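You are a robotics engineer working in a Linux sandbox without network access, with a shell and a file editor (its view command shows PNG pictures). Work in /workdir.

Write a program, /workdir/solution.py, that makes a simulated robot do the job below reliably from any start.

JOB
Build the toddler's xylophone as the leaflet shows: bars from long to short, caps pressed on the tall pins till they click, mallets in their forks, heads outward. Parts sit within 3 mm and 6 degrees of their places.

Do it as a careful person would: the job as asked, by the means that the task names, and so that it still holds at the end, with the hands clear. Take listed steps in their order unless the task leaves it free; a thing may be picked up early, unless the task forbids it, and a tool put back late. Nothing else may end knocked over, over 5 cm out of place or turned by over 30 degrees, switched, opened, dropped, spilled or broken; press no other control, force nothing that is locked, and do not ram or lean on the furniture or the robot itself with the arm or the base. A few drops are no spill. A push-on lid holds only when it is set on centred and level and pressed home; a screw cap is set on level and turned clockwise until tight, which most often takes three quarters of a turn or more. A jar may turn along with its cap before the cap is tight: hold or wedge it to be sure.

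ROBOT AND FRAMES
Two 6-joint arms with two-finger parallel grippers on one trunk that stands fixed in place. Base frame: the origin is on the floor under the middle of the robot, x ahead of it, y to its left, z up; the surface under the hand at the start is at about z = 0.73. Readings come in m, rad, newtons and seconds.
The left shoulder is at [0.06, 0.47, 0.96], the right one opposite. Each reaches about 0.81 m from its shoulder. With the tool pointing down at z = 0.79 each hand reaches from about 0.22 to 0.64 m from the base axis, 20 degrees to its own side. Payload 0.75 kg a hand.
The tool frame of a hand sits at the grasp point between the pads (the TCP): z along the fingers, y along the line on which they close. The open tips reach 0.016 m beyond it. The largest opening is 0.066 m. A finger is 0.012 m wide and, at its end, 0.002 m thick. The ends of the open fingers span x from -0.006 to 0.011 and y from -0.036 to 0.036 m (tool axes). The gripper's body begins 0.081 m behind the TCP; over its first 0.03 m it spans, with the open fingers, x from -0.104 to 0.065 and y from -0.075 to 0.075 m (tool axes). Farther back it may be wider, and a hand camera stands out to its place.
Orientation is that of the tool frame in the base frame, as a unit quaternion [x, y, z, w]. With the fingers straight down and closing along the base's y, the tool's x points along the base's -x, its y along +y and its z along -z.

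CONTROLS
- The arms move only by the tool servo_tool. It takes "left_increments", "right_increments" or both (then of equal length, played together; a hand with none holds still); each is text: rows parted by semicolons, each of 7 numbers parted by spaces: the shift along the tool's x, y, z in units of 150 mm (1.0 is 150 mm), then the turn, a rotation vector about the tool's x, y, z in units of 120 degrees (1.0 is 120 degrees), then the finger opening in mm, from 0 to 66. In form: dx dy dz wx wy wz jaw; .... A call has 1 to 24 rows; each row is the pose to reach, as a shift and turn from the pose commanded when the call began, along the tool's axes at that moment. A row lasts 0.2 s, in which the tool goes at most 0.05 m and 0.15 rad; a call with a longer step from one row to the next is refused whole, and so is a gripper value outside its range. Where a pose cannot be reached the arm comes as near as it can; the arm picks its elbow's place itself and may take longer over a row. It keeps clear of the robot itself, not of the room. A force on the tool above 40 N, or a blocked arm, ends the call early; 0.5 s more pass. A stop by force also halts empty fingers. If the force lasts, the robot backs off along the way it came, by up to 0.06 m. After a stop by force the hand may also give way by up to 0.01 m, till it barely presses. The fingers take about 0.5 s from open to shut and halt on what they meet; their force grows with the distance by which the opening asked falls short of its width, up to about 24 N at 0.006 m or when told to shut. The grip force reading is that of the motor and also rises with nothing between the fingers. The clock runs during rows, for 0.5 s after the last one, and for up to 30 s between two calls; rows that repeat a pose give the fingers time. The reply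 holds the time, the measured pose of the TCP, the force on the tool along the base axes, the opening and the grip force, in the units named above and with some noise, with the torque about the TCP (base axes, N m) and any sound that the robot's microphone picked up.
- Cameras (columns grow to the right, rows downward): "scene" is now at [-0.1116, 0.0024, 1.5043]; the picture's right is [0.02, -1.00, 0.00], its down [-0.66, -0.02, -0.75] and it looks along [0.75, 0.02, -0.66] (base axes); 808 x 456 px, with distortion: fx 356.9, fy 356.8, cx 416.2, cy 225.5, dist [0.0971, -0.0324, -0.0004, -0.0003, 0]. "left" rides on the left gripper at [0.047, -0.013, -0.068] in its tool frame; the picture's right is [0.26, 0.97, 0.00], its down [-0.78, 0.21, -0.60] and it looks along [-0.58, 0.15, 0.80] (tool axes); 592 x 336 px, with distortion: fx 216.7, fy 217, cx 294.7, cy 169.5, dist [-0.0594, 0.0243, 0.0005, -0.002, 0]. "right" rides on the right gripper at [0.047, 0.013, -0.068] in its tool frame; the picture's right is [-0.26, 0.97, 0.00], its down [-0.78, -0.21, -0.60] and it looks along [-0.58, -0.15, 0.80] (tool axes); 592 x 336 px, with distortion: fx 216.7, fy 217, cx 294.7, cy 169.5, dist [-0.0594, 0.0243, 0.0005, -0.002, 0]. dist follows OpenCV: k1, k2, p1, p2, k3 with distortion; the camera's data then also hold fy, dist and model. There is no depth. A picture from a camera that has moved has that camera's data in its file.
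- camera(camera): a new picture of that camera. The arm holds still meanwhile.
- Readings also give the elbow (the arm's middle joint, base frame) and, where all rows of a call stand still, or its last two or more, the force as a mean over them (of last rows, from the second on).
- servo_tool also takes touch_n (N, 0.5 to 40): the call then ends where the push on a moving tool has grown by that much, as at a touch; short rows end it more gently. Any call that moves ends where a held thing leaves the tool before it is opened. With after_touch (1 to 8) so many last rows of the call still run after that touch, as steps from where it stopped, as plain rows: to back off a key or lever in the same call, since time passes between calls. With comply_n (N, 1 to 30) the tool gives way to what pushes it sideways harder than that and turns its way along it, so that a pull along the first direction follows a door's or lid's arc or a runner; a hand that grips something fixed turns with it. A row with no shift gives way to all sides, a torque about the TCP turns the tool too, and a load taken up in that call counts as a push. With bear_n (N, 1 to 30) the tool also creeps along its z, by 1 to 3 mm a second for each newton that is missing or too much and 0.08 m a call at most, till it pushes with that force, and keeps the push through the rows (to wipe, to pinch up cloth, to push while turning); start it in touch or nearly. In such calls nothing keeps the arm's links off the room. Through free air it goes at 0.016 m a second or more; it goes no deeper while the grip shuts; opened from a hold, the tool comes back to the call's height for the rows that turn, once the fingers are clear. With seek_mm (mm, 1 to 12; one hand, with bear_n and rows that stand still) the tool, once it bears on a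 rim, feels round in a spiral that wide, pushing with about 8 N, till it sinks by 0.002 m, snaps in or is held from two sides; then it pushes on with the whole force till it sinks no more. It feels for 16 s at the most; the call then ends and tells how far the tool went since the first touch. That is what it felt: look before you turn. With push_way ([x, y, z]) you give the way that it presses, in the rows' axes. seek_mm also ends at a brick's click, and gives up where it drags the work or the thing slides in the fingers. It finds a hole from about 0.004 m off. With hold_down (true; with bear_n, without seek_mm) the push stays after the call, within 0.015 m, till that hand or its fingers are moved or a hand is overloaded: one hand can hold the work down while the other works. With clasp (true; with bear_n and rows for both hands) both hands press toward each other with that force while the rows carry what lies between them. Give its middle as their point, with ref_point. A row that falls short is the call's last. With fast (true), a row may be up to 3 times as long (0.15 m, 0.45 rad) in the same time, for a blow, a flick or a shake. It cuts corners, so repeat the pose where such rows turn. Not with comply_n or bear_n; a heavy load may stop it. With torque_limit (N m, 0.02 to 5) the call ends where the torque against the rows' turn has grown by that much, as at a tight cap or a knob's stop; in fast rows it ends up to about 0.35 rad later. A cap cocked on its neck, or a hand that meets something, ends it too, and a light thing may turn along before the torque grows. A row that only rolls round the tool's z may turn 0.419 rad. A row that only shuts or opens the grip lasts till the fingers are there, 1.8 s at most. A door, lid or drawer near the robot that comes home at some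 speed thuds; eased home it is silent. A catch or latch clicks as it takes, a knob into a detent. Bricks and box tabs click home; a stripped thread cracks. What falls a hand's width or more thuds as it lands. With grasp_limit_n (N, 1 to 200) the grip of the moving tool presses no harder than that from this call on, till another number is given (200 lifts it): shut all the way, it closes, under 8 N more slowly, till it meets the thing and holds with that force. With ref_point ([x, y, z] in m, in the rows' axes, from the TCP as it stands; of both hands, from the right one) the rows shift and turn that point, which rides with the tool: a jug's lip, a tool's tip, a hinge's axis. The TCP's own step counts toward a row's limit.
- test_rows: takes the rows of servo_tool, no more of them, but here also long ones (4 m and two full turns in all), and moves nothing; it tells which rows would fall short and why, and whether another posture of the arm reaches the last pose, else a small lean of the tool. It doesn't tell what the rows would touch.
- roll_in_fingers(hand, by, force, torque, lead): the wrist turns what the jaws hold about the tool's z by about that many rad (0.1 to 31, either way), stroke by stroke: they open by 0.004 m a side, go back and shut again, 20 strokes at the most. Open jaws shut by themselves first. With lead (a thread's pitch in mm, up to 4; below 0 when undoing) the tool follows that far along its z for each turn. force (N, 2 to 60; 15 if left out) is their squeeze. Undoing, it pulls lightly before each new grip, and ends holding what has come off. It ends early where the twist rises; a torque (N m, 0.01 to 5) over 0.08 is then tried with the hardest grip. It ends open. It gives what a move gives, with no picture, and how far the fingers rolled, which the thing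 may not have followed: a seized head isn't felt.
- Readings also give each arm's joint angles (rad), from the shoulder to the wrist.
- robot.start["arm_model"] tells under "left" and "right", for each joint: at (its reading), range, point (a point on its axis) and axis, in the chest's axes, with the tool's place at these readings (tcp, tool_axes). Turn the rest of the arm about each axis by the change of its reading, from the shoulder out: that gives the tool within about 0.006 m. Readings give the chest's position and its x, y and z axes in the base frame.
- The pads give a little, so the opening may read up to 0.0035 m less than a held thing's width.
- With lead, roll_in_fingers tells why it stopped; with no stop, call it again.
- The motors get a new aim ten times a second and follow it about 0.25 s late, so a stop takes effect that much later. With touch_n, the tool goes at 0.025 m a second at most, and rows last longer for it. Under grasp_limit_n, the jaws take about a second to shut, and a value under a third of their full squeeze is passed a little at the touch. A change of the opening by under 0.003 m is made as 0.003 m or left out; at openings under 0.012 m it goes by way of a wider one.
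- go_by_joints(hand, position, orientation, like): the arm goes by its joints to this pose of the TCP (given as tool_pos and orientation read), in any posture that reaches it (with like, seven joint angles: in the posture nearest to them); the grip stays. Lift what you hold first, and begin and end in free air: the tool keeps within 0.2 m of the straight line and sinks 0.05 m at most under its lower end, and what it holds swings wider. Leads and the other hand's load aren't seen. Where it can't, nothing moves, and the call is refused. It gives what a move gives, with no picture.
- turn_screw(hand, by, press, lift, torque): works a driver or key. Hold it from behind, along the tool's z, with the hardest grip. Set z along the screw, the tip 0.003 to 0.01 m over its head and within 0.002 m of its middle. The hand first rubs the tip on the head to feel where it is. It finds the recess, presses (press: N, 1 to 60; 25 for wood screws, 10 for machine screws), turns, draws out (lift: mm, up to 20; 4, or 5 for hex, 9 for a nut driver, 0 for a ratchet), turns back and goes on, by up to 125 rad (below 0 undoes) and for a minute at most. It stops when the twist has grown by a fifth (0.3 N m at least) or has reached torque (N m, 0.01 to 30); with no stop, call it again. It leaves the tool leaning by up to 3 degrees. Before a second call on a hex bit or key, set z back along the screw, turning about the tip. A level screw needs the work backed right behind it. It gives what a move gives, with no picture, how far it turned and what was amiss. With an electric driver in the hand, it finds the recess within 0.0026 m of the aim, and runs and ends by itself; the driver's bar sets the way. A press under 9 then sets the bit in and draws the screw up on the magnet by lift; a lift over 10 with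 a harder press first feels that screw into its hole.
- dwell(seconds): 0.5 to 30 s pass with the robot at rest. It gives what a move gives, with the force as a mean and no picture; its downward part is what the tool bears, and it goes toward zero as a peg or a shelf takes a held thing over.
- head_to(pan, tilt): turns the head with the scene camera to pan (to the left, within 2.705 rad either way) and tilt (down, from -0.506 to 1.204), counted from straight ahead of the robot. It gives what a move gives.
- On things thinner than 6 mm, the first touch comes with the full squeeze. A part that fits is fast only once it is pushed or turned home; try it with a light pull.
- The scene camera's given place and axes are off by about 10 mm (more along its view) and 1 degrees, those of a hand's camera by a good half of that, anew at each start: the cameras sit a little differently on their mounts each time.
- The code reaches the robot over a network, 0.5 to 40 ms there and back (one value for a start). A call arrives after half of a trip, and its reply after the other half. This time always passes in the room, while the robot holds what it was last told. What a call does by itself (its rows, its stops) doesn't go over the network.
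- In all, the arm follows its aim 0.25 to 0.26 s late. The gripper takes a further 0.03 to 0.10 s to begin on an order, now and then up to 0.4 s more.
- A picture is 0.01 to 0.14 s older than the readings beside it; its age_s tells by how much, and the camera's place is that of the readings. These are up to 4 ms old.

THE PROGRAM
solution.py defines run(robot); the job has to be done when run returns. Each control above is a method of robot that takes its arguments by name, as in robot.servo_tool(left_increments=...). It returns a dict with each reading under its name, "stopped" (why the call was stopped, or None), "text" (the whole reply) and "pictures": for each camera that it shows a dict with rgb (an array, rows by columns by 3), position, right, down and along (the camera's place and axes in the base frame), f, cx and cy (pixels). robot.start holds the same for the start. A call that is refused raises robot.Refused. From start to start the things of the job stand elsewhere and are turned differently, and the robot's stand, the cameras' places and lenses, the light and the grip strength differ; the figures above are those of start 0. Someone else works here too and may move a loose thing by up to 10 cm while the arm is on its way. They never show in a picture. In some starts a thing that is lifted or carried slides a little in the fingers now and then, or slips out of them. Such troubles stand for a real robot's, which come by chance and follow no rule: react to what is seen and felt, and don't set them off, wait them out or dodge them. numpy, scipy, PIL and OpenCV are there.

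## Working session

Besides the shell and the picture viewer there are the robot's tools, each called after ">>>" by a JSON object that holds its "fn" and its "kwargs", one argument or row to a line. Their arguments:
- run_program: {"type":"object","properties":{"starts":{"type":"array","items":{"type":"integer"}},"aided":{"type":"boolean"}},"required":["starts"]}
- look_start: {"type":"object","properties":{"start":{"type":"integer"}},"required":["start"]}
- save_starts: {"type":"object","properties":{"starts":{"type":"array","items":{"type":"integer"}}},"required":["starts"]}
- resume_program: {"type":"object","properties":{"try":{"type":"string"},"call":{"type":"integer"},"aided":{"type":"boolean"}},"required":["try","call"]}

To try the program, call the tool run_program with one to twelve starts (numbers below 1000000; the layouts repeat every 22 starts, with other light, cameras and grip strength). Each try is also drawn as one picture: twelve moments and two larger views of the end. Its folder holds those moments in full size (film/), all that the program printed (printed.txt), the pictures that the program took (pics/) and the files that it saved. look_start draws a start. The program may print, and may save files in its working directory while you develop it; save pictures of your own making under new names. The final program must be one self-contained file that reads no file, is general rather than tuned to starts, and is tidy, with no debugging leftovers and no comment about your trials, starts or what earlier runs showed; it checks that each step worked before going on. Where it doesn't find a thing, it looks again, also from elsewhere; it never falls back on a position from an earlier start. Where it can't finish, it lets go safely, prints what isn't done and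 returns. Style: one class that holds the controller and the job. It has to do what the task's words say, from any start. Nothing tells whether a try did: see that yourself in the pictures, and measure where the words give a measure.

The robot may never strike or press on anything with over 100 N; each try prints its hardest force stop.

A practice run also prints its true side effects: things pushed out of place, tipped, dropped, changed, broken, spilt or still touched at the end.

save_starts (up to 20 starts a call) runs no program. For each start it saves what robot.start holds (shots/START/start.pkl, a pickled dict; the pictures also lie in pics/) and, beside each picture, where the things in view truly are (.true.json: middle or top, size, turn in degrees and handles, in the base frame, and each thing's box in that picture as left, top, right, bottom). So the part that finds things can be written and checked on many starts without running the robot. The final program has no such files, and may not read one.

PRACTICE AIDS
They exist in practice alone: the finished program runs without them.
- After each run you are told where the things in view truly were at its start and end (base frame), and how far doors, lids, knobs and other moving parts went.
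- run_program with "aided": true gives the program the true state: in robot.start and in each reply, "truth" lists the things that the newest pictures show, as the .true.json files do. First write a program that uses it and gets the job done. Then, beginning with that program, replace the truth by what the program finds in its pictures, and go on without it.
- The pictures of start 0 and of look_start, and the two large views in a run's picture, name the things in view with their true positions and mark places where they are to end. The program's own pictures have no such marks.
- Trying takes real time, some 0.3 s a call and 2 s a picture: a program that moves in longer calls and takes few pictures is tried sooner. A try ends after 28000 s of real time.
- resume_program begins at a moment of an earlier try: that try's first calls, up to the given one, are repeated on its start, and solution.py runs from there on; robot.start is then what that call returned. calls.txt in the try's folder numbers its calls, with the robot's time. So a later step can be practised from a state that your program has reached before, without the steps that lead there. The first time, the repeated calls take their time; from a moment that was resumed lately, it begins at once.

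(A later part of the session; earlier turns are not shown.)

```bash
cd /workdir && cat src/c_vision.py
```

```text
# ---------------------------------------------------------------- pictures

def make_view(picture, T, balance):
    """A picture with its lens and the camera's pose T; `free` marks what the hand doesn't hide."""
    image = picture["rgb"].astype(np.float32) * np.float32(balance)
    return SimpleNamespace(image=image, T=T, free=np.ones(image.shape[:2], np.uint8),
                           focal=np.array([picture["f"], picture["fy"]]),
                           centre=np.array([picture["cx"], picture["cy"]]), lens=picture["dist"])


def project(view, points):
    """Pixels of points given in the camera's axes."""
    depth = np.maximum(points[..., 2], 1e-4)
    x, y = points[..., 0] / depth, points[..., 1] / depth
    r = np.minimum(x * x + y * y, 4)
    k1, k2, p1, p2, k3 = view.lens
    gain = 1 + r * (k1 + r * (k2 + r * k3))
    bent = np.stack([x * gain + 2 * p1 * x * y + p2 * (r + 2 * x * x),
                     y * gain + p1 * (r + 2 * y * y) + 2 * p2 * x * y], -1)
    return np.clip(bent * view.focal + view.centre, -1e4, 1e4)


def pixels_of(view, points):
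    return project(view, apply(inv(view.T), points))


def on_level(view, pixels, height):
    """The points at that height which the pixels show."""
    normalized = (np.float64(pixels).reshape(-1, 1, 2) - view.centre) / view.focal
    rays = cv2.undistortPoints(normalized, np.eye(3), np.asarray(view.lens))[:, 0]
    rays = np.c_[rays, np.ones(len(rays))] @ view.T[:3, :3].T
    return view.T[:3, 3] + rays * ((height - view.T[2, 3]) / np.minimum(rays[:, 2], -0.02))[:, None]


def sample(image, pixels, smooth=cv2.INTER_CUBIC):
    if not pixels.size:
        return np.zeros(pixels.shape[:-1] + image.shape[2:], image.dtype)
    rows = np.float32(pixels).reshape(-1, pixels.shape[-2], 2)
    values = cv2.remap(image, rows, None, smooth, borderMode=cv2.BORDER_REPLICATE)
    return values.reshape(pixels.shape[:-1] + image.shape[2:])


def in_sight(view, pixels):
    size = np.array(view.free.shape[::-1])
    inside = ((pixels > 3) & (pixels < size - 4)).all(-1)
    return inside & (sample(view.free, pixels, cv2.INTER_NEAREST) > 0)


def hide(view, corners, margin=3):
    """Marks the convex thing with these corners, in the camera's axes, as being in the way."""
    points = corners[:, None] + (corners - corners[:, None]) * np.linspace(0, 0.5, 9)[:, None, None, None]
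    points = points.reshape(-1, 3)
    points = points[length(points[:, :2]) < 2.5 * points[:, 2]]
    if len(points) > 2:
        outline = cv2.convexHull(np.int32(np.round(project(view, points))))
        cv2.fillConvexPoly(view.free, outline, 0)
        cv2.polylines(view.free, [outline], True, 0, 2 * margin)


def shadowed(points, eye, boxes):
    """Which points lie behind one of the boxes, seen from the eye."""
    if not boxes:
        return np.zeros(len(points), bool)
    back = inv(np.array([b.T for b in boxes]))
    half = np.array([b.half for b in boxes])[:, None] + MM
    start = apply(back, points)
    ray = unit(apply(back, eye[None]) - start) + 1e-9
    first, second = (-half - start) / ray, (half - start) / ray
    enter, leave = np.minimum(first, second).max(-1), np.maximum(first, second).min(-1)
    return ((enter < leave) & (leave > 3 * MM)).any(0)


def traced(view, outline, T, boxes):
    """The outline's rows that no box hides, with their pixels and outward normals."""
    to_camera = inv(view.T) @ T
    rows = outline(inv(to_camera)[:3, 3])
    rows = rows[~shadowed(apply(T, rows[:, :3]), view.T[:3, 3], boxes)]
    pixels = project(view, apply(to_camera, rows[:, :3]))
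    along, out = (project(view, apply(to_camera, rows[:, :3] + 1e-4 * rows[:, k:k + 3])) - pixels for k in (3, 6))
    normals = unit(along)[:, ::-1] * [1, -1]
    return rows, pixels, normals * np.where((normals * out).sum(1) < 0, -1, 1)[:, None]


def steepness(change, mixes):
    return np.where(mixes.any(-1), (change * mixes).sum(-1), length(change) * 0.7)


def find_edges(image, pixels, normals, mixes, reach):
    """Looks along each normal for the nearest strong edge: its offset in pixels, and if there is one."""
    steps = np.arange(-reach - 1.5, reach + 1.51, 0.25)
    line = pixels[:, None] + normals[:, None] * steps[:, None]
    profile = np.mean([sample(image, line + k * normals[:, None, ::-1] * [1, -1]) for k in (-0.8, 0, 0.8)], 0)
    slope = ndimage.gaussian_filter1d(profile, 2, axis=1, order=1) * 4
    strength = steepness(slope, mixes[:, None])
    peak = (strength[:, 5:-5] >= strength[:, 4:-6]) & (strength[:, 5:-5] >= strength[:, 6:-4])
    weighted = strength[:, 5:-5] * peak * np.exp(-0.5 * (steps[5:-5] / reach) ** 2)
    best, each = np.argmax(weighted, 1) + 5, np.arange(len(pixels))
    before, top, after = (strength[each, best + k] for k in (-1, 0, 1))
    offsets = steps[best] + 0.25 * np.clip(0.5 * (before - after) / (before - 2 * top + after - 1e-9), -1, 1)
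    return offsets, (weighted.max(1) > 0) & (top > 5)


def fit_outline(views, outline, expected, covariance, reaches, start=None, boxes=()):
    """Moves a thing's pose till its outline lies on the edges in the views.

    The covariance, in the thing's own axes, tells how far it may be from the expected pose.
    The result has the pose, its covariance, the number and share of the points that agree,
    and the strain: the squared distance from the expected pose in standard deviations.
    """
    T = expected if start is None else start
    prior = inv(covariance)
    information, count, total = prior, 0, 1
    for reach in reaches:
        slopes, offsets, total = [np.zeros((0, 6))], [np.zeros(0)], 0
        for view in views:
            rows, pixels, normals = traced(view, outline, T, boxes)
            keep = in_sight(view, pixels)
            if keep.sum() < 3:
                continue
            rows, pixels, normals = rows[keep], pixels[keep], normals[keep]
            offset, found = find_edges(view.image, pixels, normals, rows[:, 9:], reach)
            to_camera = inv(view.T) @ T
            pull = np.stack([((project(view, apply(to_camera, rows[:, :3] + 1e-5 * axis)) - pixels) * normals).sum(1)
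                             for axis in (EX, EY, EZ)], -1) / 1e-5
            slopes.append(np.c_[pull, np.cross(rows[:, :3], pull)][found])
            offsets.append(offset[found])
            total += len(rows)
        slopes, offsets = np.vstack(slopes), np.concatenate(offsets)
        astray, step = to_twist(inv(expected) @ T), np.zeros(6)
        for scale in (2, 1, 0.5, 0.3, 0.3):
            weights = 1 / (1 + ((offsets - slopes @ step) / (scale * reach)) ** 2) / (0.3 + 0.2 * reach) ** 2
            information = slopes.T @ (slopes * weights[:, None]) + prior
            step = np.linalg.solve(information, slopes.T @ (weights * offsets) - prior @ astray)
        T = T @ from_twist(step)
        count = int((abs(offsets - slopes @ step) < 0.7).sum())
    return SimpleNamespace(T=T, covariance=inv(information), count=count, share=count / max(total, 1),
                           strain=(astray + step) @ prior @ (astray + step))


def best_placements(views, outline, candidates, count=1, blur=2.5):
    """Of poses that are turned much alike, those that lay the outline on the strongest edges."""
    scores = np.zeros(len(candidates))
    for view in views:
        rows, _, normals = traced(view, outline, candidates[len(candidates) // 2], ())
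        every = max(1, len(rows) // 120)
        rows, across = rows[::every], blur * normals[::every]
        soft = cv2.GaussianBlur(view.image, (0, 0), blur)
        for first in range(0, len(candidates), 4000):
            pixels = project(view, apply(inv(view.T) @ candidates[first:first + 4000], rows[:, :3]))
            rise = sample(soft, pixels + across, cv2.INTER_LINEAR) - sample(soft, pixels - across, cv2.INTER_LINEAR)
            strength = np.sqrt(np.clip(steepness(rise, rows[:, 9:]), 0, 60))
            scores[first:first + 4000] += (strength * in_sight(view, pixels)).sum(1)
    best = []
    for _ in range(count):
        best.append(candidates[np.argmax(scores)])
        scores[length(candidates[:, :3, 3] - best[-1][:3, 3]) < 0.02] = 0
    return best


# ---------------------------------------------------------------- finding the parts

def colouring(rgb):
    """Hue in degrees, chroma and saturation."""
    red, green, blue = np.moveaxis(rgb, -1, 0)
    first, second = red - (green + blue) / 2, 0.866 * (green - blue)
    return np.degrees(np.arctan2(second, first)), np.hypot(first, second), 1 - rgb.min(-1) / (rgb.max(-1) + 1)


def hue_gap(first, second):
    return abs((first - second + 180) % 360 - 180)


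def colour_at(view, points):
    """The middling colour of those of the points that are in sight, or None."""
    pixels = pixels_of(view, points)
    pixels = pixels[in_sight(view, pixels)]
    return np.median(sample(view.image, pixels, cv2.INTER_LINEAR), 0) if len(pixels) > 2 else None


def patches(view, mask, height):
    """The patches of a mask, laid on a level: middle, heading, length, width and area of each."""
    mask = cv2.morphologyEx(np.uint8(mask) & view.free, cv2.MORPH_OPEN, np.ones((3, 3), np.uint8))
    for contour in cv2.findContours(mask, cv2.RETR_EXTERNAL, cv2.CHAIN_APPROX_SIMPLE)[0]:
        if cv2.contourArea(contour) > 20:
            points = np.float32(on_level(view, contour, height)[:, :2] / MM)
            middle, sides, angle = cv2.minAreaRect(points)
            if length(np.array(middle) * MM - view.T[:2, 3]) < 1.7 * (view.T[2, 3] - height):
                yield SimpleNamespace(middle=np.array(middle) * MM, heading=(angle + 90 * (sides[1] > sides[0])) * DEG,
                                      long=max(sides) * MM, wide=min(sides) * MM, area=cv2.contourArea(points) * MM ** 2)


def bar_named(view, index, T):
    """Tells whether the face that a bar at T would show has that bar's colour."""
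    eye = apply(inv(T), view.T[:3, 3])
    face = grid(np.linspace(-0.45, 0.45, 24) * BAR_LENGTH[index], (-7 * MM, 7 * MM), [np.copysign(5 * MM, eye[2])])
    colour = colour_at(view, apply(T, face))
    if colour is None:
        return False
    hue, chroma, saturation = colouring(colour)
    gaps = np.hypot(hue_gap(hue, BAR_HUES) / 12, (saturation - BAR_SATURATIONS) / 0.3)
    return gaps.argmin() == index and gaps.min() < 2.5 and chroma > 0.45 * BAR_CHROMAS[index]


def bar_guesses(view, index, floor):
    """Poses where patches of the bar's colour and shape lie, best first."""
    hue, chroma, _ = view.colours
    near = hue_gap(hue, BAR_HUES[index]) < (11, 8, 9, 30, 22, 16, 35, 18)[index]
    guesses, full = [], BAR_LENGTH[index]
    for level in (1.1, 0.9, 0.72, 0.55, 0.4):
        for patch in patches(view, near & (chroma > level * BAR_CHROMAS[index]), BAR_THICKNESS):
            if 0.04 < patch.long < full + 0.025 and 0.016 < patch.wide < 0.045 and patch.area > 0.6 * patch.long * patch.wide:
                guesses.append((abs(patch.long - full) / 3 + abs(patch.wide - BAR_WIDTH), patch))
    taken = []
    for _, patch in sorted(guesses, key=lambda guess: guess[0]):
        if all(length(patch.middle - other) > 0.025 for other in taken):
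            taken.append(patch.middle)
            height = floor(patch.middle) + BAR_THICKNESS
            top = on_level(view, pixels_of(view, np.r_[patch.middle, BAR_THICKNESS]), height)[0]
            slack = max(full - patch.long, 0) / 2 + 6 * MM
            moves = grid(np.arange(-slack, slack, 1.5 * MM), np.arange(-6, 7, 1.5) * MM, np.arange(-4, 5, 2) * DEG)
            around = flat(*top[:2], height - BAR_THICKNESS / 2, patch.heading) @ pose(about(EZ, moves[:, 2]), moves * [1, 1, 0])
            yield best_placements([view], partial(bar_outline, index), around, blur=1.3)[0]


def cap_coloured(view, T):
    """Tells whether a cap at T would be whitish, and stand out from what is round it."""
    across = ring(np.zeros(3), 1, count=16)[:, :3] @ view.T[:3, :3].T
    inside = colour_at(view, T[:3, 3] + 5 * MM * across)
    pixels = pixels_of(view, T[:3, 3] + 15 * MM * across)
    if inside is None or not (inside[2] > 0.7 * inside[1] > 60 and 0.82 * inside[0] < inside[1] < 1.1 * inside[0]):
        return False
    return (length(sample(view.image, pixels, cv2.INTER_LINEAR) - inside) > 25).mean() > 0.7


def cap_guesses(view, floor):
    """Places of whitish spots of a cap's size."""
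    white, taken = view.smooth.min(-1), []
    pale = view.colours[2] < 0.33
    for level in (95, 120, 145, 170):
        for patch in patches(view, pale & (white > level), CAP_HEIGHT / 2):
            if 9 * MM < patch.wide < 24 * MM and patch.long < 40 * MM and all(length(patch.middle - other) > 0.012 for other in taken):
                taken.append(patch.middle)
                seen = pixels_of(view, np.r_[patch.middle, CAP_HEIGHT / 2])
                yield on_level(view, seen, floor(patch.middle) + CAP_HEIGHT / 2)[0]


def hole_shown(view, T):
    """Looks at the end of a cap that faces the camera: is its middle darker than all of its rim? None if it can't be seen."""
    eye = apply(inv(T), view.T[:3, 3])
    middle = np.copysign(CAP_HEIGHT / 2, eye[2]) * EZ
    if abs(unit(eye - middle)[2]) < 0.35 or not in_sight(view, pixels_of(view, apply(T, [middle])))[0]:
        return None
    inner, rim = (sample(view.image, pixels_of(view, apply(T, points))).sum(-1)
                  for points in (middle + grid(*[np.arange(-2, 2.1, 0.5) * MM] * 2, [0]), ring(middle, 5 * MM)[:, :3]))
    return bool(inner.min() < 0.78 * np.sort(rim)[1])


def cap_upset(view, T):
    """Tells whether the end of a cap that faces the camera shows it to be the other way round."""
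    hole = hole_shown(view, T)
    return hole is not None and hole == (apply(inv(T), view.T[:3, 3])[2] > 0)


def mallet_guesses(view, floor):
    """Poses of mallets with their heads at round red patches."""
    hue, chroma, saturation = view.colours
    for patch in patches(view, (hue_gap(hue, 6) < 13) & (saturation > 0.5) & (chroma > 45), FORK_SEAT):
        if 16 * MM < patch.wide < 36 * MM and patch.long < 50 * MM:
            height = floor(patch.middle) + FORK_SEAT
            head = on_level(view, pixels_of(view, np.r_[patch.middle, FORK_SEAT]), height)[0]
            turned = pose(about(EZ, np.arange(0, 360, 1.5) * DEG), head)
            pixels = project(view, apply(inv(view.T) @ turned, grid(-np.arange(0.02, 0.14, 0.005), (0, 0.011, -0.011), [0])))
            warmth = (sample(view.smooth, pixels, cv2.INTER_LINEAR) @ [1, 0.5, -1]).reshape(len(turned), -1, 3)
            ridge = np.clip(warmth[..., 0] - warmth[..., 1:].max(-1), -10, 40) * in_sight(view, pixels)[:, ::3]
            yield turned[ridge.sum(1).argmax()]


def mallet_coloured(view, T):
    colour = colour_at(view, T[:3, 3] + ring(np.zeros(3), 7 * MM)[:, :3] @ view.T[:3, :3].T)
    return colour is None or bool(hue_gap(colouring(colour)[0], 6) < 15 and colouring(colour)[2] > 0.4)


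def looks_like(view, part, T):
    if part.kind == "bar":
        return bar_named(view, part.index, T)
    return cap_coloured(view, T) if part.kind == "cap" else mallet_coloured(view, T)


def guesses_for(view, part, floor):
    if not hasattr(view, "colours"):
        view.smooth = cv2.GaussianBlur(view.image, (0, 0), 1)
        view.colours = colouring(view.smooth)
    if part.kind == "bar":
        return bar_guesses(view, part.index, floor)
    return (shift(*spot) for spot in cap_guesses(view, floor)) if part.kind == "cap" else mallet_guesses(view, floor)


def top_view(views, spots):
    """The middling colour that the views show at each spot of a level; zero where none shows it."""
    layers = []
    for view in views:
        pixels = pixels_of(view, spots.reshape(-1, 3)).reshape(spots.shape[:-1] + (2,))
        seen = in_sight(view, pixels) & (length(spots[..., :2] - view.T[:2, 3]) < 1.4 * view.T[2, 3])
        layers.append(np.ma.array(sample(view.image, pixels, cv2.INTER_LINEAR), mask=np.repeat(~seen[..., None], 3, -1)))
    return np.ma.median(np.ma.stack(layers), 0).filled(0)


def box_round(points, low, high):
    """The least upright box round the points, with its x nearest to the world's."""
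    middle, sides, angle = cv2.minAreaRect(np.float32(points[:, :2]))
    quarters = int(round(angle / 90))
    return box(flat(*middle, (low + high) / 2, (angle - 90 * quarters) * DEG), np.r_[np.roll(sides, quarters), high - low] / 2)
```

```bash
cd /workdir && cat src/d_control.py src/e_survey.py
```

```text
# ---------------------------------------------------------------- the controller and the job

# Where the left hand goes to look: azimuth and tilt in degrees, then x, y and z. The right one mirrors it.
FRAME_LOOKOUTS = ((0, 36, 0.50, 0.08, 0.20), (0, 36, 0.53, 0.07, 0.12), (-5, 50, 0.45, 0.10, 0.14), (-15, 15, 0.50, 0.14, 0.15))
PARKING = (5, 30, 0.36, 0.35, 0.26)
SIDE_LOOKOUTS = ((0, 36, 0.57, 0.30, 0.21), (-15, 45, 0.64, 0.38, 0.19), (30, 36, 0.52, 0.48, 0.22), PARKING)
PATIENCE = 3        # setbacks with a part in the hand before it is put down and taken anew


class Setback(Exception):
    """A step didn't work out; the job looks at things afresh and goes on."""


class XylophoneBuilder:
    # What is estimated: for each arm its joint offsets, its base's place and its camera's mount,
    # and then the frame's x, y and heading.
    ARM_STATE = {"left": slice(0, 15), "right": slice(15, 30)}
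    FRAME_STATE = slice(30, 33)
    ARM_DOUBT = np.r_[np.array([2, 2, 2, 3.5, 3.5, 3.5]) * DEG, np.array([2, 2, 6]) * MM, [0.5 * MM] * 3, [0.3 * DEG] * 3]
    FRAME_DOUBT = np.array([0.03, 0.03, 5 * DEG])

    def __init__(self, robot):
        self.robot = robot
        self.reading = robot.start
        self.command = {hand: self.joints(hand) for hand in HANDS}
        self.jaw = {hand: 66 * MM for hand in HANDS}
        # How far each joint's command leads it when the joint has turned back and when it has turned forth.
        self.trails = {hand: np.array([[-6, -33, -22, -7, -5, -7], [6, -7, -4, 7, 4, 7]]) * 0.001 for hand in HANDS}
        self.correction = {hand: np.eye(4) for hand in HANDS}
        self.anchored = {hand: False for hand in HANDS}
        self.held = {hand: None for hand in HANDS}
        self.mount = dict(MOUNT)
        self.balance = {hand: np.ones(3) for hand in HANDS}
        self.state = np.r_[np.zeros(30), 0.5, 0, 0]
        self.doubt = np.diag(np.r_[self.ARM_DOUBT, self.ARM_DOUBT, self.FRAME_DOUBT] ** 2)
        self.mat = box(shift(0.55, 0, TABLE), [0.2, 0.5, -TABLE])
        self.furniture = [TRUNK_PLATE, leaflet_box(self.mat)]
        self.last_seen = None
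        self.places = new_places()
        self.parts = [new_part(place.kind, place.index if place.kind == "bar" else None) for place in self.places]

    # ------------------------------------------------------------ where things are

    def joints(self, hand):
        """The joint angles as the motors read them, made finer by the reading of the tool's pose."""
        q = np.delete(self.reading[hand + "_joint angles"], 2) * joint_signs(hand) + JOINT_ZERO
        read = pose(Rotation.from_quat(self.reading[hand + "_orientation"]).as_matrix(), self.reading[hand + "_tool_pos"])
        misses = to_twist(inv(read) @ forward(hand, q + 1e-6 * np.eye(7, 6, -1))) * np.repeat([12, 1], 3)
        slopes = (misses[1:] - misses[0]).T / 1e-6
        return q - np.linalg.solve(slopes.T @ slopes + np.eye(6), slopes.T @ misses[0])

    def tool_at(self, hand, q, state=None):
        """Where the tool truly is when the motors read q."""
        arm = (self.state if state is None else state)[self.ARM_STATE[hand]]
        return shift(*(arm[6:9] - MAT_HEIGHT * EZ)) @ forward(hand, q + arm[:6])

    def joints_for(self, hand, T, near=0.0):
        """What the motors read when the tool is at T, with the wrist rolled to within half a turn of `near`."""
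        arm = self.state[self.ARM_STATE[hand]]
        q = inverse(hand, shift(*(MAT_HEIGHT * EZ - arm[6:9])) @ T)
        out_of_reach = q[..., 2] <= 0
        q = q - arm[:6]
        q[..., 2] = np.where(out_of_reach, np.minimum(q[..., 2], 0), q[..., 2])
        q[..., 5] = near + (q[..., 5] - near + np.pi) % (2 * np.pi) - np.pi
        return q

    def tool(self, hand):
        return self.correction[hand] @ self.tool_at(hand, self.joints(hand))

    def camera_mount(self, hand, state=None):
        return from_twist((self.state if state is None else state)[self.ARM_STATE[hand]][9:]) @ self.mount[hand]

    def frame(self, state=None):
        x, y, yaw = (self.state if state is None else state)[self.FRAME_STATE]
        return flat(x, y, 0, yaw)

    def where(self, part):
        return part.T if part.seat is None else self.frame() @ part.seat

    def floor(self, spot):
        """The height of what a loose thing lies on there."""
        x, y, _ = apply(inv(self.frame()), np.r_[spot[:2], 0])
        if PLATE_NEAR < x < PLATE_FAR and abs(y) < PLATE_HALF_WIDTH:
            return PLATE_TOP
        return 0.0 if (abs(apply(inv(self.mat.T), np.r_[spot[:2], 0])) < self.mat.half)[:2].all() else TABLE

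    def floor_boxes(self):
        return [box(shift(0.5, 0, TABLE - 0.05), [1, 1, 0.05]), self.mat]

    def part_boxes(self, but=None):
        known = [part for part in self.parts if part is not but and self.where(part) is not None]
        return [b for part in known for b in moved(self.where(part), part.boxes)]

    def obstacles(self, but=None):
        return self.furniture + moved(self.frame(), frame_boxes()) + self.part_boxes(but)

    # ------------------------------------------------------------ moving

    def call(self, control, **arguments):
        try:
            reply = getattr(self.robot, control)(**arguments)
        except self.robot.Refused as refusal:
            raise Setback(f"{control} was refused: {refusal}") from None
        if "left_tool_pos" in reply:
            self.reading = reply
        self.listen(str(reply.get("heard", "")))
        return reply

    def listen(self, sounds):
        """A cap snaps as it goes home, and pops if it comes off again. It is the one that a hand is at."""
        if "snap" in sounds or "pop" in sounds:
            tips = apply(inv(self.frame()), [apply(self.tool(hand), PAD) for hand in HANDS])
            gaps = [length(tips - place.seat[:3, 3]).min() if place.kind == "cap" else np.inf for place in self.places]
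            if min(gaps) < 0.05:
                self.places[np.argmin(gaps)].clicked = sounds.rfind("snap") > sounds.rfind("pop")

    def send(self, hand, rows):
        """Plays joint commands, one to a row. Returns False if the robot cut the move short."""
        rows = np.vstack([self.command[hand], np.clip(rows, JOINT_LOW - JOINT_SPARE, JOINT_HIGH + JOINT_SPARE)])
        rows = np.vstack([np.linspace(a, b, 2 + int(stride(forward(hand, np.array([a, b])))[0] / 2.4))[1:] for a, b in zip(rows, rows[1:])])
        for first in range(0, len(rows), 24):
            poses = forward(hand, np.vstack([self.command[hand], rows[first:first + 24]]))
            steps = to_twist(inv(poses[0]) @ poses[1:]) / np.repeat([0.15, 120 * DEG], 3)
            text = "; ".join(" ".join(f"{v:.6f}" for v in step) + f" {self.jaw[hand] / MM:.1f}" for step in steps)
            reply = self.call("servo_tool", **{hand + "_increments": text}, fast=bool(stride(poses).max() > 0.98))
            self.command[hand] = rows[first:first + 24][-1].copy()
            if reply["stopped"]:
                self.command[hand], self.anchored[hand] = self.joints(hand), False
                return False
            if "out of reach" in reply["text"]:
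                self.anchored[hand] = False
        return True

    def move(self, hand, rows):
        if not self.send(hand, rows):
            raise Setback(f"a move was cut short: {self.reading['stopped']}")

    def set_jaw(self, hand, opening):
        self.jaw[hand] = opening
        self.move(hand, [self.command[hand]])

    def anchor(self, hand):
        """Gives the arm an absolute command, so that the increments that follow count from a known pose."""
        q = self.command[hand]
        T = forward(hand, q)
        like = (q - JOINT_ZERO) * joint_signs(hand)
        with suppress(Setback):
            self.call("go_by_joints", hand=hand, position=T[:3, 3].tolist(),
                      orientation=Rotation.from_matrix(T[:3, :3]).as_quat().tolist(), like=np.insert(like, 2, 0).tolist())
            self.anchored[hand] = True

    def follow(self, hand, waypoints, pace):
        """Runs through joint readings, leading each joint by its trail. Pace 1 is 0.2 m a second."""
        corners = np.vstack([self.joints(hand), waypoints])
        at = np.linspace(0, len(corners) - 1, 40 * len(corners))
        path = np.stack([np.interp(at, np.arange(len(corners)), column) for column in corners.T], -1)
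        effort = np.maximum(stride(forward(hand, path)) / 0.85, abs(np.diff(path, axis=0)).max(1) / 0.2) / pace
        done = np.r_[0, np.cumsum(effort + 1e-9)]
        ramp = np.ones(1)
        while ramp.sum() < done[-1] or (pace > 1 and len(ramp) < 3):
            count = np.arange(len(ramp) + 1) + 1
            ramp = np.minimum(1, np.minimum(count, count[::-1]) / (1 + pace))
        marks = np.r_[0, np.cumsum(ramp)] / ramp.sum() * done[-1]
        path = np.stack([np.interp(marks, done, column) for column in path.T], -1)
        back, forth = self.trails[hand][:, None] * sagging(path)
        lead, rows = np.clip(self.command[hand] - path[0], back[0], forth[0]), []
        for k in range(1, len(path)):
            way = (path[k] - path[k - 1]) * len(path)
            lead = np.where(way > 0.0005, forth[k], np.where(way < -0.0005, back[k], lead))
            if k == 1 and abs(path[0] + lead - self.command[hand])[:3].max() > 0.004:
                rows.append(path[0] + lead)
            rows.append(path[k] + lead)
        self.move(hand, rows + rows[-1:])

    def travel(self, hand, goal):
        """Takes the hand through free air to a pose, by the lowest way that keeps clear of everything."""
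        if not self.anchored[hand]:
            self.anchor(hand)
        self.correction[hand] = np.eye(4)
        start, end = self.joints(hand), np.clip(self.joints_for(hand, goal), JOINT_LOW, JOINT_HIGH)
        part, boxes = self.held[hand], self.floor_boxes() + self.obstacles()
        pieces = np.concatenate([finger_pieces(max(self.jaw[hand], self.reading[hand + "_grip_width"])), body_pieces(hand)])
        if part:
            pieces = np.concatenate([pieces, corners_of(moved(part.in_hand, part.boxes))])
        ends = clearances(pieces, self.tool_at(hand, np.array([start, end])), boxes)
        ways = []
        for height in (0, 0.03, 0.06, 0.1, 0.15, 0.21):
            corners = np.array([start, raised(hand, start, height), raised(hand, end, height), end])
            path = np.vstack([np.linspace(a, b, n) for a, b, n in zip(corners, corners[1:], (4, 30, 4))])
            poses = self.tool_at(hand, path)
            wanted = np.minimum(0.025, np.min([gap - 2 * MM + 0.1 * length(poses[:, :3, 3] - T[:3, 3])
                                               for gap, T in zip(ends, poses[[0, -1]])], 0))
            ways.append(((clearances(pieces, poses, boxes) - wanted).min(), corners))
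            if ways[-1][0] >= 0:
                break
        self.follow(hand, max(ways, key=lambda way: way[0])[1][1:], 1.3 if part else 2.0)

    def park(self, hand):
        if length(self.tool(hand)[:3, 3] - lookout(hand, PARKING)[:3, 3]) > 0.05:
            self.travel(hand, lookout(hand, PARKING))

    def rise(self, hand, height):
        """Moves the tool straight up."""
        start = self.joints(hand)
        poses = pose(np.eye(3), np.outer([0.25, 0.5, 0.75, 1], height * EZ)) @ self.tool_at(hand, start)
        self.follow(hand, self.joints_for(hand, poses, start[5]), 0.3)

    def land(self, hand, goal, points=(PAD,), tolerance=np.inf):
        """Settles the tool at a pose nearby, till these points of it are sideways within the tolerance.

        The joints stick, so small corrections are lost. Each attempt therefore swings them all back
        and ends with the same move from above, which also leaves them ready to go on downward.
        """
        goal_read = inv(self.correction[hand]) @ goal
        wanted, above = self.joints_for(hand, np.array([goal_read, shift(z=0.04) @ goal_read]), self.joints(hand)[5])
        swing = np.copysign(np.maximum(abs(above - wanted), [0.022, 0.055, 0.035, 0.028, 0.028, 0.028]), above - wanted)
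        way, scale = (np.int8(swing < 0), np.arange(6)), sagging(wanted)
        for attempt in range(6):
            aim = wanted + self.trails[hand][way] * scale
            self.move(hand, aim + np.outer([0.7, 1, 1, 0.7, 0.45, 0.25, 0.1, 0, 0], swing))
            lead = np.clip((self.command[hand] - self.joints(hand)) / scale, -0.06, 0.03)
            self.trails[hand][way] += (0.4 if attempt else 0.7) * (lead - self.trails[hand][way])
            miss = apply(self.tool(hand), points) - apply(goal, points)
            if length(miss[:, :2]).max() < tolerance * (1 + 0.15 * attempt) and abs(miss[:, 2]).max() < 3 * MM + tolerance:
                break

    def slide(self, hand, way, step=1.5 * MM):
        """Moves the command along a straight way."""
        start = self.joints(hand)
        spots = np.linspace(np.zeros(3), way, 2 + int(length(way) / step))
        path = self.joints_for(hand, pose(np.eye(3), spots) @ self.tool_at(hand, start), start[5])
        self.move(hand, self.command[hand] + path[1:] - path[0])

    def lower_to(self, hand, height, point=PAD, step=1.5 * MM):
        """Lowers a point of the tool to a height, or a little way against what stops it. Returns how far it is short."""
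        short = apply(self.tool(hand), point)[2] - height
        for attempt in range(3):
            if short < 0.8 * MM:
                break
            self.slide(hand, -EZ * (min(short, 3 * MM) if attempt else short), step)
            short = apply(self.tool(hand), point)[2] - height
        return short

    def press(self, hand, place, forces):
        """Presses straight down with these forces in turn, till the cap of the place clicks.

        The joints are soft, so each is commanded ahead by as much as its share of the force bends it.
        """
        heights = apply(forward(hand, self.joints(hand) + 1e-6 * np.eye(7, 6, -1)), [PAD])[:, 0, 2]
        give = (heights[0] - heights[1:]) / 1e-6 / JOINT_STIFFNESS
        lead, height = self.command[hand] - self.joints(hand), apply(self.tool(hand), PAD)[2]

        def bear(force):
            self.move(hand, np.linspace(self.command[hand], self.joints(hand) + lead + force * give, 4)[[1, 2, 3, 3]])

        self.doubt[self.FRAME_STATE, self.FRAME_STATE] += np.diag([1.5 * MM, 1.5 * MM, 0.3 * DEG]) ** 2
        for force in forces:
            bear(force)
            felt, sunk = self.reading[hand + "_contact_force"][2], height - apply(self.tool(hand), PAD)[2]
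            self.note("press", force, self.reading[hand + "_contact_force"], sunk * 1000)
            if place.clicked or felt > 33 or sunk > 9 * MM:
                break
        bear(0)

    # ------------------------------------------------------------ looking

    def look(self, hand):
        picture = self.call("camera", camera=hand)["pictures"][hand]
        view = make_view(picture, self.tool(hand) @ self.camera_mount(hand), self.balance[hand])
        view.hand, view.q, view.jaw = hand, self.joints(hand), self.reading[hand + "_grip_width"]
        self.cover_fingers(view)
        return view

    def look_from(self, hand, T):
        self.travel(hand, T)
        return self.look(hand)

    def cover_fingers(self, view):
        view.free[:] = 1
        for piece in finger_pieces(view.jaw):
            hide(view, apply(inv(self.camera_mount(view.hand)), piece))

    def find_mount(self, views):
        """Measures where a camera sits on its hand from the outline of the open fingers."""
        hand = views[0].hand
        views = [SimpleNamespace(**{**vars(view), "T": MOUNT[hand], "free": np.ones_like(view.free)}) for view in views]
        steps = np.arange(-16.5, 17, 1.5) * MM
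        outline = partial(finger_outline, views[0].jaw)
        start = best_placements(views, outline, pose(np.eye(3), grid(steps, steps, steps)), blur=2)[0]
        fit = fit_outline(views, outline, np.eye(4), spread(5, 0.35), (5, 4, 3, 2, 1.5, 1.5), start)
        self.mount[hand] = inv(fit.T) @ MOUNT[hand]

    def sight_frame(self, view, search=False, least=0.6):
        """Fits the frame in a view and refines the estimates by it. Tells whether the frame was found."""
        hand, arm, held = view.hand, self.ARM_STATE[view.hand], self.held[view.hand]
        for corners in corners_of(moved(inv(self.camera_mount(hand)) @ held.in_hand, held.boxes)) if held else ():
            hide(view, corners)

        def camera(state):
            return self.tool_at(hand, view.q, state) @ self.camera_mount(hand, state)

        view.T, frame = camera(self.state), self.frame()
        slopes = np.array([to_twist(inv(frame) @ view.T @ inv(camera(state)) @ self.frame(state))
                           for state in self.state + 1e-6 * np.eye(33)]).T / 1e-6
        play = slopes[:, arm][:, 9:] @ spread(0.6, 0.2) @ slopes[:, arm][:, 9:].T
        loosened = self.doubt + np.diag(np.r_[np.zeros(30), self.FRAME_DOUBT * (1 if search else 0.1)] ** 2)
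        seated = [part for part in self.parts if part.seat is not None]
        outline = partial(frame_outline, [place.part for place in self.places if place.done])
        riding = frame_boxes()[1:] + [b for part in seated for b in moved(part.seat, part.boxes)]
        lying = [b for part in self.parts if part.T is not None for b in moved(part.T, part.boxes)]

        def fitted(start, doubt, reaches):
            return fit_outline([view], outline, frame, slopes @ doubt @ slopes.T + play, reaches, start,
                               lying + moved(start, riding))

        fits = [fitted(frame, loosened, (4, 3, 2, 1.5))]
        if fits[0].share < 0.85:
            fits.append(fitted(fitted(frame, loosened, (10, 8, 6)).T, loosened, (4, 3, 2, 1.5)))
        if search and max(fit.share for fit in fits) < 0.8:
            steps = np.arange(-0.14, 0.141, 0.004)
            moves = grid(steps, steps, np.arange(-15, 16, 3) * DEG)
            for start in best_placements([view], outline, frame @ pose(about(EZ, moves[:, 2]), moves * [1, 1, 0]), 6):
                fits.append(fitted(fitted(start, loosened, (8, 6, 5)).T, loosened, (4, 3, 2, 1.5)))
        fit = max(fits, key=lambda fit: fit.count * fit.share ** 2)
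        if fit.share < least or fit.count < (100 if search else 40):
            return False
        surprise = to_twist(inv(frame) @ fit.T)
        if surprise @ np.linalg.solve(slopes @ self.doubt @ slopes.T + play + fit.covariance, surprise) > 40:
            self.doubt = loosened
        fit, covariance = fitted(fit.T, self.doubt, (1.5,)), slopes @ self.doubt @ slopes.T + play
        gain = self.doubt @ slopes.T @ inv(covariance)
        self.state = self.state + gain @ to_twist(inv(frame) @ fit.T)
        self.doubt = self.doubt - gain @ (covariance - fit.covariance) @ gain.T
        view.T = self.frame() @ inv(fit.T) @ view.T
        self.correction[hand] = view.T @ inv(camera(self.state))
        self.note("frame", view, fit)
        return True

    def note(self, *what):
        pass

    # ------------------------------------------------------------ surveying

    def calibrate(self):
        """Measures the cameras' mounts and colours, the arms' offsets and the frame. Returns the views taken."""
        views = []
        self.park("right")
        for hand in HANDS:
            own = [self.look_from(hand, lookout(hand, spot)) for spot in FRAME_LOOKOUTS + SIDE_LOOKOUTS]
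            self.find_mount(own[:3])
            views += own
        first_doubt = self.doubt.copy()
        for hand in HANDS:
            own, sighted = [view for view in views if view.hand == hand], []
            for view in own:
                self.cover_fingers(view)
                if self.sight_frame(view, search=not sighted, least=0.75):
                    sighted.append(view)
            if not sighted:
                raise Setback(f"the {hand} camera doesn't find the frame")
            plate = apply(self.frame(), grid(np.arange(-50, -25, 5) * MM, np.arange(-170, 171, 10) * MM, [PLATE_TOP]))
            colours = [colour_at(view, plate) for view in sighted]
            gain = np.float32(WOOD / np.median([colour for colour in colours if colour is not None], 0))
            self.balance[hand] = self.balance[hand] * gain
            for view in own:
                view.image *= gain
        self.doubt = first_doubt
        for view in views + views[:2]:
            self.sight_frame(view, least=0.7)
        return views

    def find_frame(self, hand):
        """Looks for the frame from above, and from elsewhere if need be. Returns the view that shows it."""
        self.make_room(hand)
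        for spot in FRAME_LOOKOUTS[:1] + ((0, 20, 0.42, 0.05, 0.22), (-20, 40, 0.55, 0.2, 0.22)):
            view = self.look_from(hand, lookout(hand, spot))
            if self.sight_frame(view, search=True, least=0.65):
                return view
        raise Setback("the frame can't be found")

    def map_mat(self, spots, colours):
        dark = colours.any(-1) & (colours[..., 2] > 0.75 * colours[..., 0]) & (colours[..., 0] < 0.6 * WOOD[0])
        labels, _ = ndimage.label(ndimage.binary_closing(dark, iterations=8))
        largest = labels == np.argmax(np.bincount(labels.ravel())[1:]) + 1
        self.mat = box_round(spots[ndimage.binary_opening(dark & largest, np.ones((8, 8)))], TABLE, 0)
        self.mat.half[:2] += MAT_BORDER
        self.furniture = [TRUNK_PLATE, leaflet_box(self.mat)]

    def map_clutter(self, spots, colours):
        """Puts boxes round what else lies on the table beside the mat and before it."""
        on_mat, saturation = apply(inv(self.mat.T), spots), colouring(colours)[2]
        bare = colours.any(-1) & ((abs(on_mat[..., 1]) > self.mat.half[1]) | (on_mat[..., 0] < -self.mat.half[0]))
        for b in self.part_boxes():
            bare &= (abs(apply(inv(b.T), spots)) > b.half + 0.012)[..., :2].any(-1)
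        odd = bare & (abs(saturation - np.median(saturation[bare])) > 0.17)
        labels, count = ndimage.label(ndimage.binary_opening(ndimage.binary_closing(odd, iterations=2), np.ones((10, 10))))
        for label in range(1, count + 1):
            low = box_round(spots[labels == label], TABLE, 0.03)
            self.furniture += [low, box(low.T, np.maximum(low.half + [-0.02, -0.02, 0.04], 0.01))]

    def missing(self):
        return [part for part in self.parts if self.where(part) is None and part.in_hand is None]

    def blockers(self, but=None):
        return moved(self.frame(), frame_boxes()[1:]) + self.part_boxes(but)

    def ways_to_lie(self, part, T, eye):
        """The poses in which a loose part may rest that is seen about at T from the eye."""
        spot = T[:3, 3]
        inside = self.mat.half[:2] - abs(apply(inv(self.mat.T), spot)[:2])
        side = inside.argmin()
        outward = self.mat.T[:3, side] * np.sign(apply(inv(self.mat.T), spot)[side])
        level = flat(0, 0, 0, heading(T)) @ part.rests[0]
        lying = list(part.rests[[0, *range(1, 13, 2)]]) if part.kind == "cap" else [level]
        if part.kind == "mallet":
            lying.append(flat(0, 0, FORK_SEAT, heading(T)))
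        ways = [shift(z=floor) @ way for way in lying for floor in {self.floor(spot + k * 12 * MM * outward) for k in (-1, 1)}]
        extent = abs(outward @ level[:3, :3]) @ part.boxes[0].half
        if part.kind == "bar" and -extent < inside[side] < 8 * MM:
            over = max(-inside[side], 0)
            tipping = about(np.cross(EZ, outward), np.arcsin(-TABLE / (over + extent)))
            ways.append(pose(tipping, np.zeros(3)) @ shift(*over * outward) @ level)
        return [pose(way[:3, :3], eye + (spot - eye) * (way[2, 3] - eye[2]) / (spot[2] - eye[2])) for way in ways]

    def tumbled(self, view, part, T):
        """Poses for a part that is seen about at T, and may have fallen any way and onto anything."""
        eye, level = view.T[:3, 3], about(EZ, heading(T))
        along = 12 * MM if part.kind == "bar" else 3 * MM
        height, pitch, yaw, x, y = grid(np.arange(0, 66, 7) * MM, np.arange(-27, 28, 9) * DEG, (-4 * DEG, 0, 4 * DEG),
                                        np.linspace(-along, along, 7), np.arange(-4, 5, 2) * MM).T
        spots = eye + np.outer((height - eye[2]) / (T[2, 3] - eye[2]), T[:3, 3] - eye) + np.c_[x, y, 0 * x] @ level.T
        for way in part.tumbles:
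            yield best_placements([view], part.outline, pose(level @ about(EZ, yaw) @ about(EY, pitch) @ way, spots), blur=1.3)[0]

    def measure(self, view, part, guess, boxes, reaches=(3, 2, 1.5, 1.5), fallen=False):
        """Fits a loose part that is seen about at the guess. Returns None unless its shape and colour agree."""
        eye = view.T[:3, 3]

        def fitted(T, tilt=None):
            tilt = tilt or (0.3 if part.kind == "cap" or abs(T[2, 2]) > 0.9998 else 2.5)
            fit = fit_outline([view], part.outline, T, spread_in(T, (8, 8, 2.5), (tilt, tilt, 10)), reaches, boxes=boxes)
            fit.merit = fit.share - 0.008 * fit.strain
            return fit

        fit = first = fitted(guess)
        if first.share > 0.35 and (first.merit < 0.96 or part.kind == "bar"):
            fit = max([first] + [fitted(T) for T in self.ways_to_lie(part, first.T, eye)],
                      key=lambda fit: fit.merit + 0.02 * (fit is first))
        if fallen and fit.merit < 0.85:
            others = [fitted(T, 6) for T in self.tumbled(view, part, guess)]
            gaps = clearances(corners_of(part.boxes), np.array([other.T for other in others]), self.floor_boxes() + self.obstacles(part))
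            others = [other for other, gap in zip(others, gaps) if abs(gap) < 5 * MM and other.merit > max(0.72, fit.merit + 0.1)]
            fit = max(others, key=lambda fit: fit.merit * fit.count, default=fit)
        if fit.merit < 0.55 or fit.count < (18 if part.kind == "cap" else 30) or not looks_like(view, part, fit.T):
            return None
        if part.kind == "cap":
            other = fitted(fit.T @ UPSIDE_DOWN)
            if cap_upset(view, fit.T) or (hole_shown(view, fit.T) is None and other.merit > fit.merit + 0.02):
                fit = other
            nearest = min(self.ways_to_lie(part, fit.T, eye), key=lambda T: length((abs(T[2, 2]) - abs(fit.T[2, 2]), T[2, 3] - fit.T[2, 3])))
            if abs(nearest[2, 3] - fit.T[2, 3]) < 3.5 * MM:
                fit.T[:3, 3] = nearest[:3, 3]
        fit.quality = fit.merit ** 3 * fit.count / (0.3 + length(fit.T[:3, 3] - eye))
        return fit

    def find_parts(self, views, fallen=False):
        """Looks in the views for the parts that are missing."""
        leaflet = leaflet_box(self.mat)

        def vacant(T):
            x, y = T[:2, 3]
            in_bounds = 0.1 < x < 0.85 and abs(y) < 0.66 and (abs(apply(inv(leaflet.T), T[:3, 3])) > leaflet.half + [0, 0, 1]).any()
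            return in_bounds and all(length(self.where(other)[:2, 3] - T[:2, 3]) > 0.014
                                     for other in self.parts if self.where(other) is not None)

        for name in dict.fromkeys(part.name for part in self.missing()):
            wanted = [part for part in self.missing() if part.name == name]
            boxes = self.blockers()
            fits = [self.measure(view, wanted[0], T, boxes, fallen=fallen)
                    for view in views for T in guesses_for(view, wanted[0], self.floor) if vacant(T)]
            for fit in sorted(filter(None, fits), key=lambda fit: -fit.quality):
                if wanted and vacant(fit.T) and (fit.share > 0.72 or self.floor(fit.T[:3, 3]) < PLATE_TOP):
                    self.note("found", wanted[-1], fit)
                    wanted.pop().T = fit.T

    def overlook(self, spot, shifted, height=0.17):
        """A hand and a pose from which its camera sees a spot from above."""
        hand = "left" if spot[1] > 0 else "right"
        azimuth, tilt, back = grid(np.arange(-90, 91, 15) * DEG, np.arange(25, 56, 5) * DEG, (0.03, 0.07, 0.11)).T
        ways = leaning(azimuth, tilt)
        poses = pose(ways, np.r_[spot[:2], height] - back[:, None] * unit(ways[:, :, 2] * [1, 1, 0]))
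        room = np.minimum(leeway(self.joints_for(hand, poses)), 0.1)
        room -= clearances(body_pieces(hand), poses, self.furniture) < 0.02
        return hand, poses[np.argmax(room - 0.02 * abs(azimuth - shifted) - 0.05 * abs(tilt - 35 * DEG) - 0.2 * back)]

    def search(self, wanted, near=None):
        """Looks for missing parts, first round a spot and then all over, till `wanted` has something to give."""
        spots = [] if near is None else [near[:2] + step for step in ((0, 0), (-0.07, 0.06), (0.03, -0.08), (-0.09, -0.06), (0.04, 0.09))]
        for side in (1, -1):
            spots += list(grid((0.38, 0.62), side * np.array([0.08, 0.27, 0.46])) + np.random.uniform(-0.04, 0.04, 2))
        for spot in spots:
            if wanted():
                break
            hand, T = self.overlook(spot, np.random.uniform(-0.8, 0.8))
            self.make_room(hand)
            self.jaw[hand] = 66 * MM
            view = self.look_from(hand, T)
            self.sight_frame(view, least=0.7)
            self.find_parts([view], fallen=True)

    def survey(self):
        views = self.calibrate()
        xs, ys = np.arange(0.26, 0.86, 4 * MM), np.arange(-0.76, 0.76, 4 * MM)
        spots = grid(xs, ys, [0]).reshape(len(xs), len(ys), 3)
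        colours = top_view(views, spots)
        self.map_mat(spots, colours)
        self.find_parts(views)
        self.map_clutter(spots, colours)
        self.search(lambda: not self.missing())
        for part in self.parts:
            if part.kind == "mallet" and part.T is not None and part.T[2, 3] > FORK_SEAT - 4 * MM:
                for y in FORK_Y:
                    self.furniture += moved(flat(*part.T[:2, 3], 0, heading(part.T) + np.pi / 2), fork_boxes(0, HEAD_Y - y, 0))
```

```bash
cd /workdir && cat src/f_plan.py
```

```text
    # ------------------------------------------------------------ planning

    def hold_costs(self, hand, part, T, tools, boxes):
        """What these poses of the tool cost for holding the part at T.

        The cost grows as joints come near their ends and, if boxes are given, as the hand comes near them.
        """
        tilt = np.arcsin(length(tools[:, :2, 2]))
        costs = 2 * lack(leeway(self.joints_for(hand, tools)), 0.25) + 0.5 * (tools[:, 2, 0] < 0) + (tilt / DEG - 30) ** 2 / 2000
        if boxes:
            widths, boxes = width_in(part, inv(T) @ tools), boxes + moved(shift(z=-1.5 * MM), self.floor_boxes())
            for width in np.unique(widths):
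                chosen = np.isfinite(costs) & (widths == width)
                costs[chosen] += 2 * lack(clearances(finger_pieces(width + JAW_SPARE), tools[chosen], boxes, 4 * MM) - MM, 3 * MM)
            chosen = np.isfinite(costs)
            costs[chosen] += 2 * lack(clearances(body_pieces(hand), tools[chosen], boxes, 15 * MM), 15 * MM)
        return costs

    def holds(self, hand, part, T, grips, final=False, boxes=None):
        """For each grip, the least cost of holding the part at T, and the tool's pose for it."""
        tools = (T[..., None, :, :] @ part.symmetries)[..., None, :, :] @ grips
        usable = (tools[..., 2, 2] < -0.5) & (abs(tools[..., 2, 1]) < {"bar": 0.45, "cap": 0.15, "mallet": 1}[part.kind])
        if final and part.kind != "mallet":
            usable &= tools[..., 2, 0] > 0.25
        costs = np.full(usable.shape, np.inf)
        if usable.any():
            costs[usable] = self.hold_costs(hand, part, T, tools[usable], boxes)
        best = costs.argmin(-2)[..., None, :]
        return np.take_along_axis(costs, best, -2)[..., 0, :], np.take_along_axis(tools, best[..., None, None], -4)[..., 0, :, :, :]

    def takes(self, hand, part):
        """For each grip, the least cost of taking the part where it lies, and the tool's pose for it.

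        A bar that lies across at the end of the arm's reach is taken askew: the closing fingers turn it.
        """
        T, boxes = self.where(part), self.obstacles(part)
        costs, tools = self.holds(hand, part, T, part.grips, boxes=boxes)
        if part.kind == "bar" and (costs + part.costs).min() > 2:
            for symmetry, skew in product(part.symmetries, np.arange(-42, 43, 6) * DEG):
                turned = askew(T @ symmetry @ part.grips, skew)
                more = self.hold_costs(hand, part, T, turned, boxes) + 1.5 + (skew / (15 * DEG)) ** 2
                chosen = np.isfinite(more)
                ends = shift(z=3 * MM) @ turned[chosen] @ inv(part.grips[chosen])
                more[chosen] += 3 * (clearances(corners_of(part.boxes), ends, boxes + [self.mat], MM) < 0)
                tools, costs = np.where((more < costs)[:, None, None], turned, tools), np.minimum(more, costs)
        return costs + part.costs, tools

    def resting_poses(self, part, boxes):
        """Where and how the part can be put down for a while: level, and well clear of other things."""
        spots = grid((0.28, 0.31, 0.34, 0.42, 0.5), (0, 0.06, -0.06, 0.12, -0.12, 0.26, -0.26, 0.34, -0.34))
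        poses = np.concatenate([shift(*spot, self.floor(spot)) @ part.rests for spot in spots])
        pieces = corners_of(part.boxes)
        poses = poses[clearances(pieces, poses, boxes, 0.03) > 0.025]
        on_mat = abs(apply(inv(self.mat.T) @ poses, pieces.reshape(-1, 3))[..., :2]) - self.mat.half[:2]
        return poses[(on_mat < -0.012).all((1, 2)) | (on_mat > 0.015).all(1).any(1)]

    def route(self, part, place, starts, reluctance=0):
        """The cheapest way to the place from these holds, straight or by a rest on the table.

        The starts give grips and their costs for each hand; the reluctance adds to the cost of going straight.
        The result has the hand, the grip's number, the part's pose at the end of this leg, and whether
        that is its place. It is None if there is no way.
        """
        boxes, goal = self.obstacles(part), self.frame() @ place.seat

        def leg(T, final, boxes):
            for hand, (grips, costs) in starts.items():
                which = np.flatnonzero(np.isfinite(costs))
                if len(which):
                    more, tools = self.holds(hand, part, T, grips[which], final, boxes)
                    yield hand, which, costs[which] + more, tools @ inv(grips[which])

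        def cheapest(T, final, extra):
            for hand, which, costs, poses in leg(T, final, boxes):
                best = costs.argmin()
                yield SimpleNamespace(cost=costs[best] + extra, hand=hand, grip=which[best], T=poses[best], final=final)

        def onward(T, boxes):
            options = [(self.holds(hand, part, T, part.grips[np.isfinite(costs)], boxes=boxes)[0] + costs[np.isfinite(costs)]).min(-1)
                       for hand, costs in ends.items() if np.isfinite(costs).any()]
            return 1 + np.min(options + [np.full(T.shape[:-2], 20)], 0)

        least = min(costs.min() for _, costs in starts.values())
        routes = list(cheapest(goal, True, reluctance))
        if routes and min(route.cost for route in routes) > least + 2:
            ends = {hand: self.holds(hand, part, goal, part.grips, True, boxes)[0] + part.costs for hand in HANDS}
            rests = self.resting_poses(part, boxes)
            rough = np.min([costs.min(-1) for _, _, costs, _ in leg(rests, False, None)], 0) + onward(rests, None)
            for k in np.argsort(rough)[:40]:
                if rough[k] > min(route.cost for route in routes) - 0.7:
                    break
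                routes += cheapest(rests[k], False, onward(rests[k], boxes))
        return min((route for route in routes if np.isfinite(route.cost)), key=lambda route: route.cost, default=None)

    def any_rest(self, hand):
        """A pose in which the held part meets a free spot of the table, however it sits in the fingers."""
        part = self.held[hand]
        spots = np.unique(self.resting_poses(part, self.obstacles())[:, :2, 3].round(2), axis=0)
        if not len(spots):
            raise Setback("there is no free spot on the table")
        spot = spots[length(spots - [0.32, SIDE[hand] * 0.25]).argmin()]
        tools = pose(leaning(np.arctan2(*(spot - SHOULDER[hand][:2])[::-1]), np.arange(0, 46, 5) * DEG), np.zeros(3))
        heights = np.ptp(apply(tools @ part.in_hand, corners_of(part.boxes).reshape(-1, 3))[..., 2], axis=1)
        tool = tools[heights.argmin()]
        pieces = np.concatenate([corners_of(moved(part.in_hand, part.boxes)), finger_pieces(part.width)])
        return shift(*spot - (tool @ part.in_hand)[:2, 3], self.floor(spot) - apply(tool, pieces)[..., 2].min()) @ tool @ part.in_hand
```

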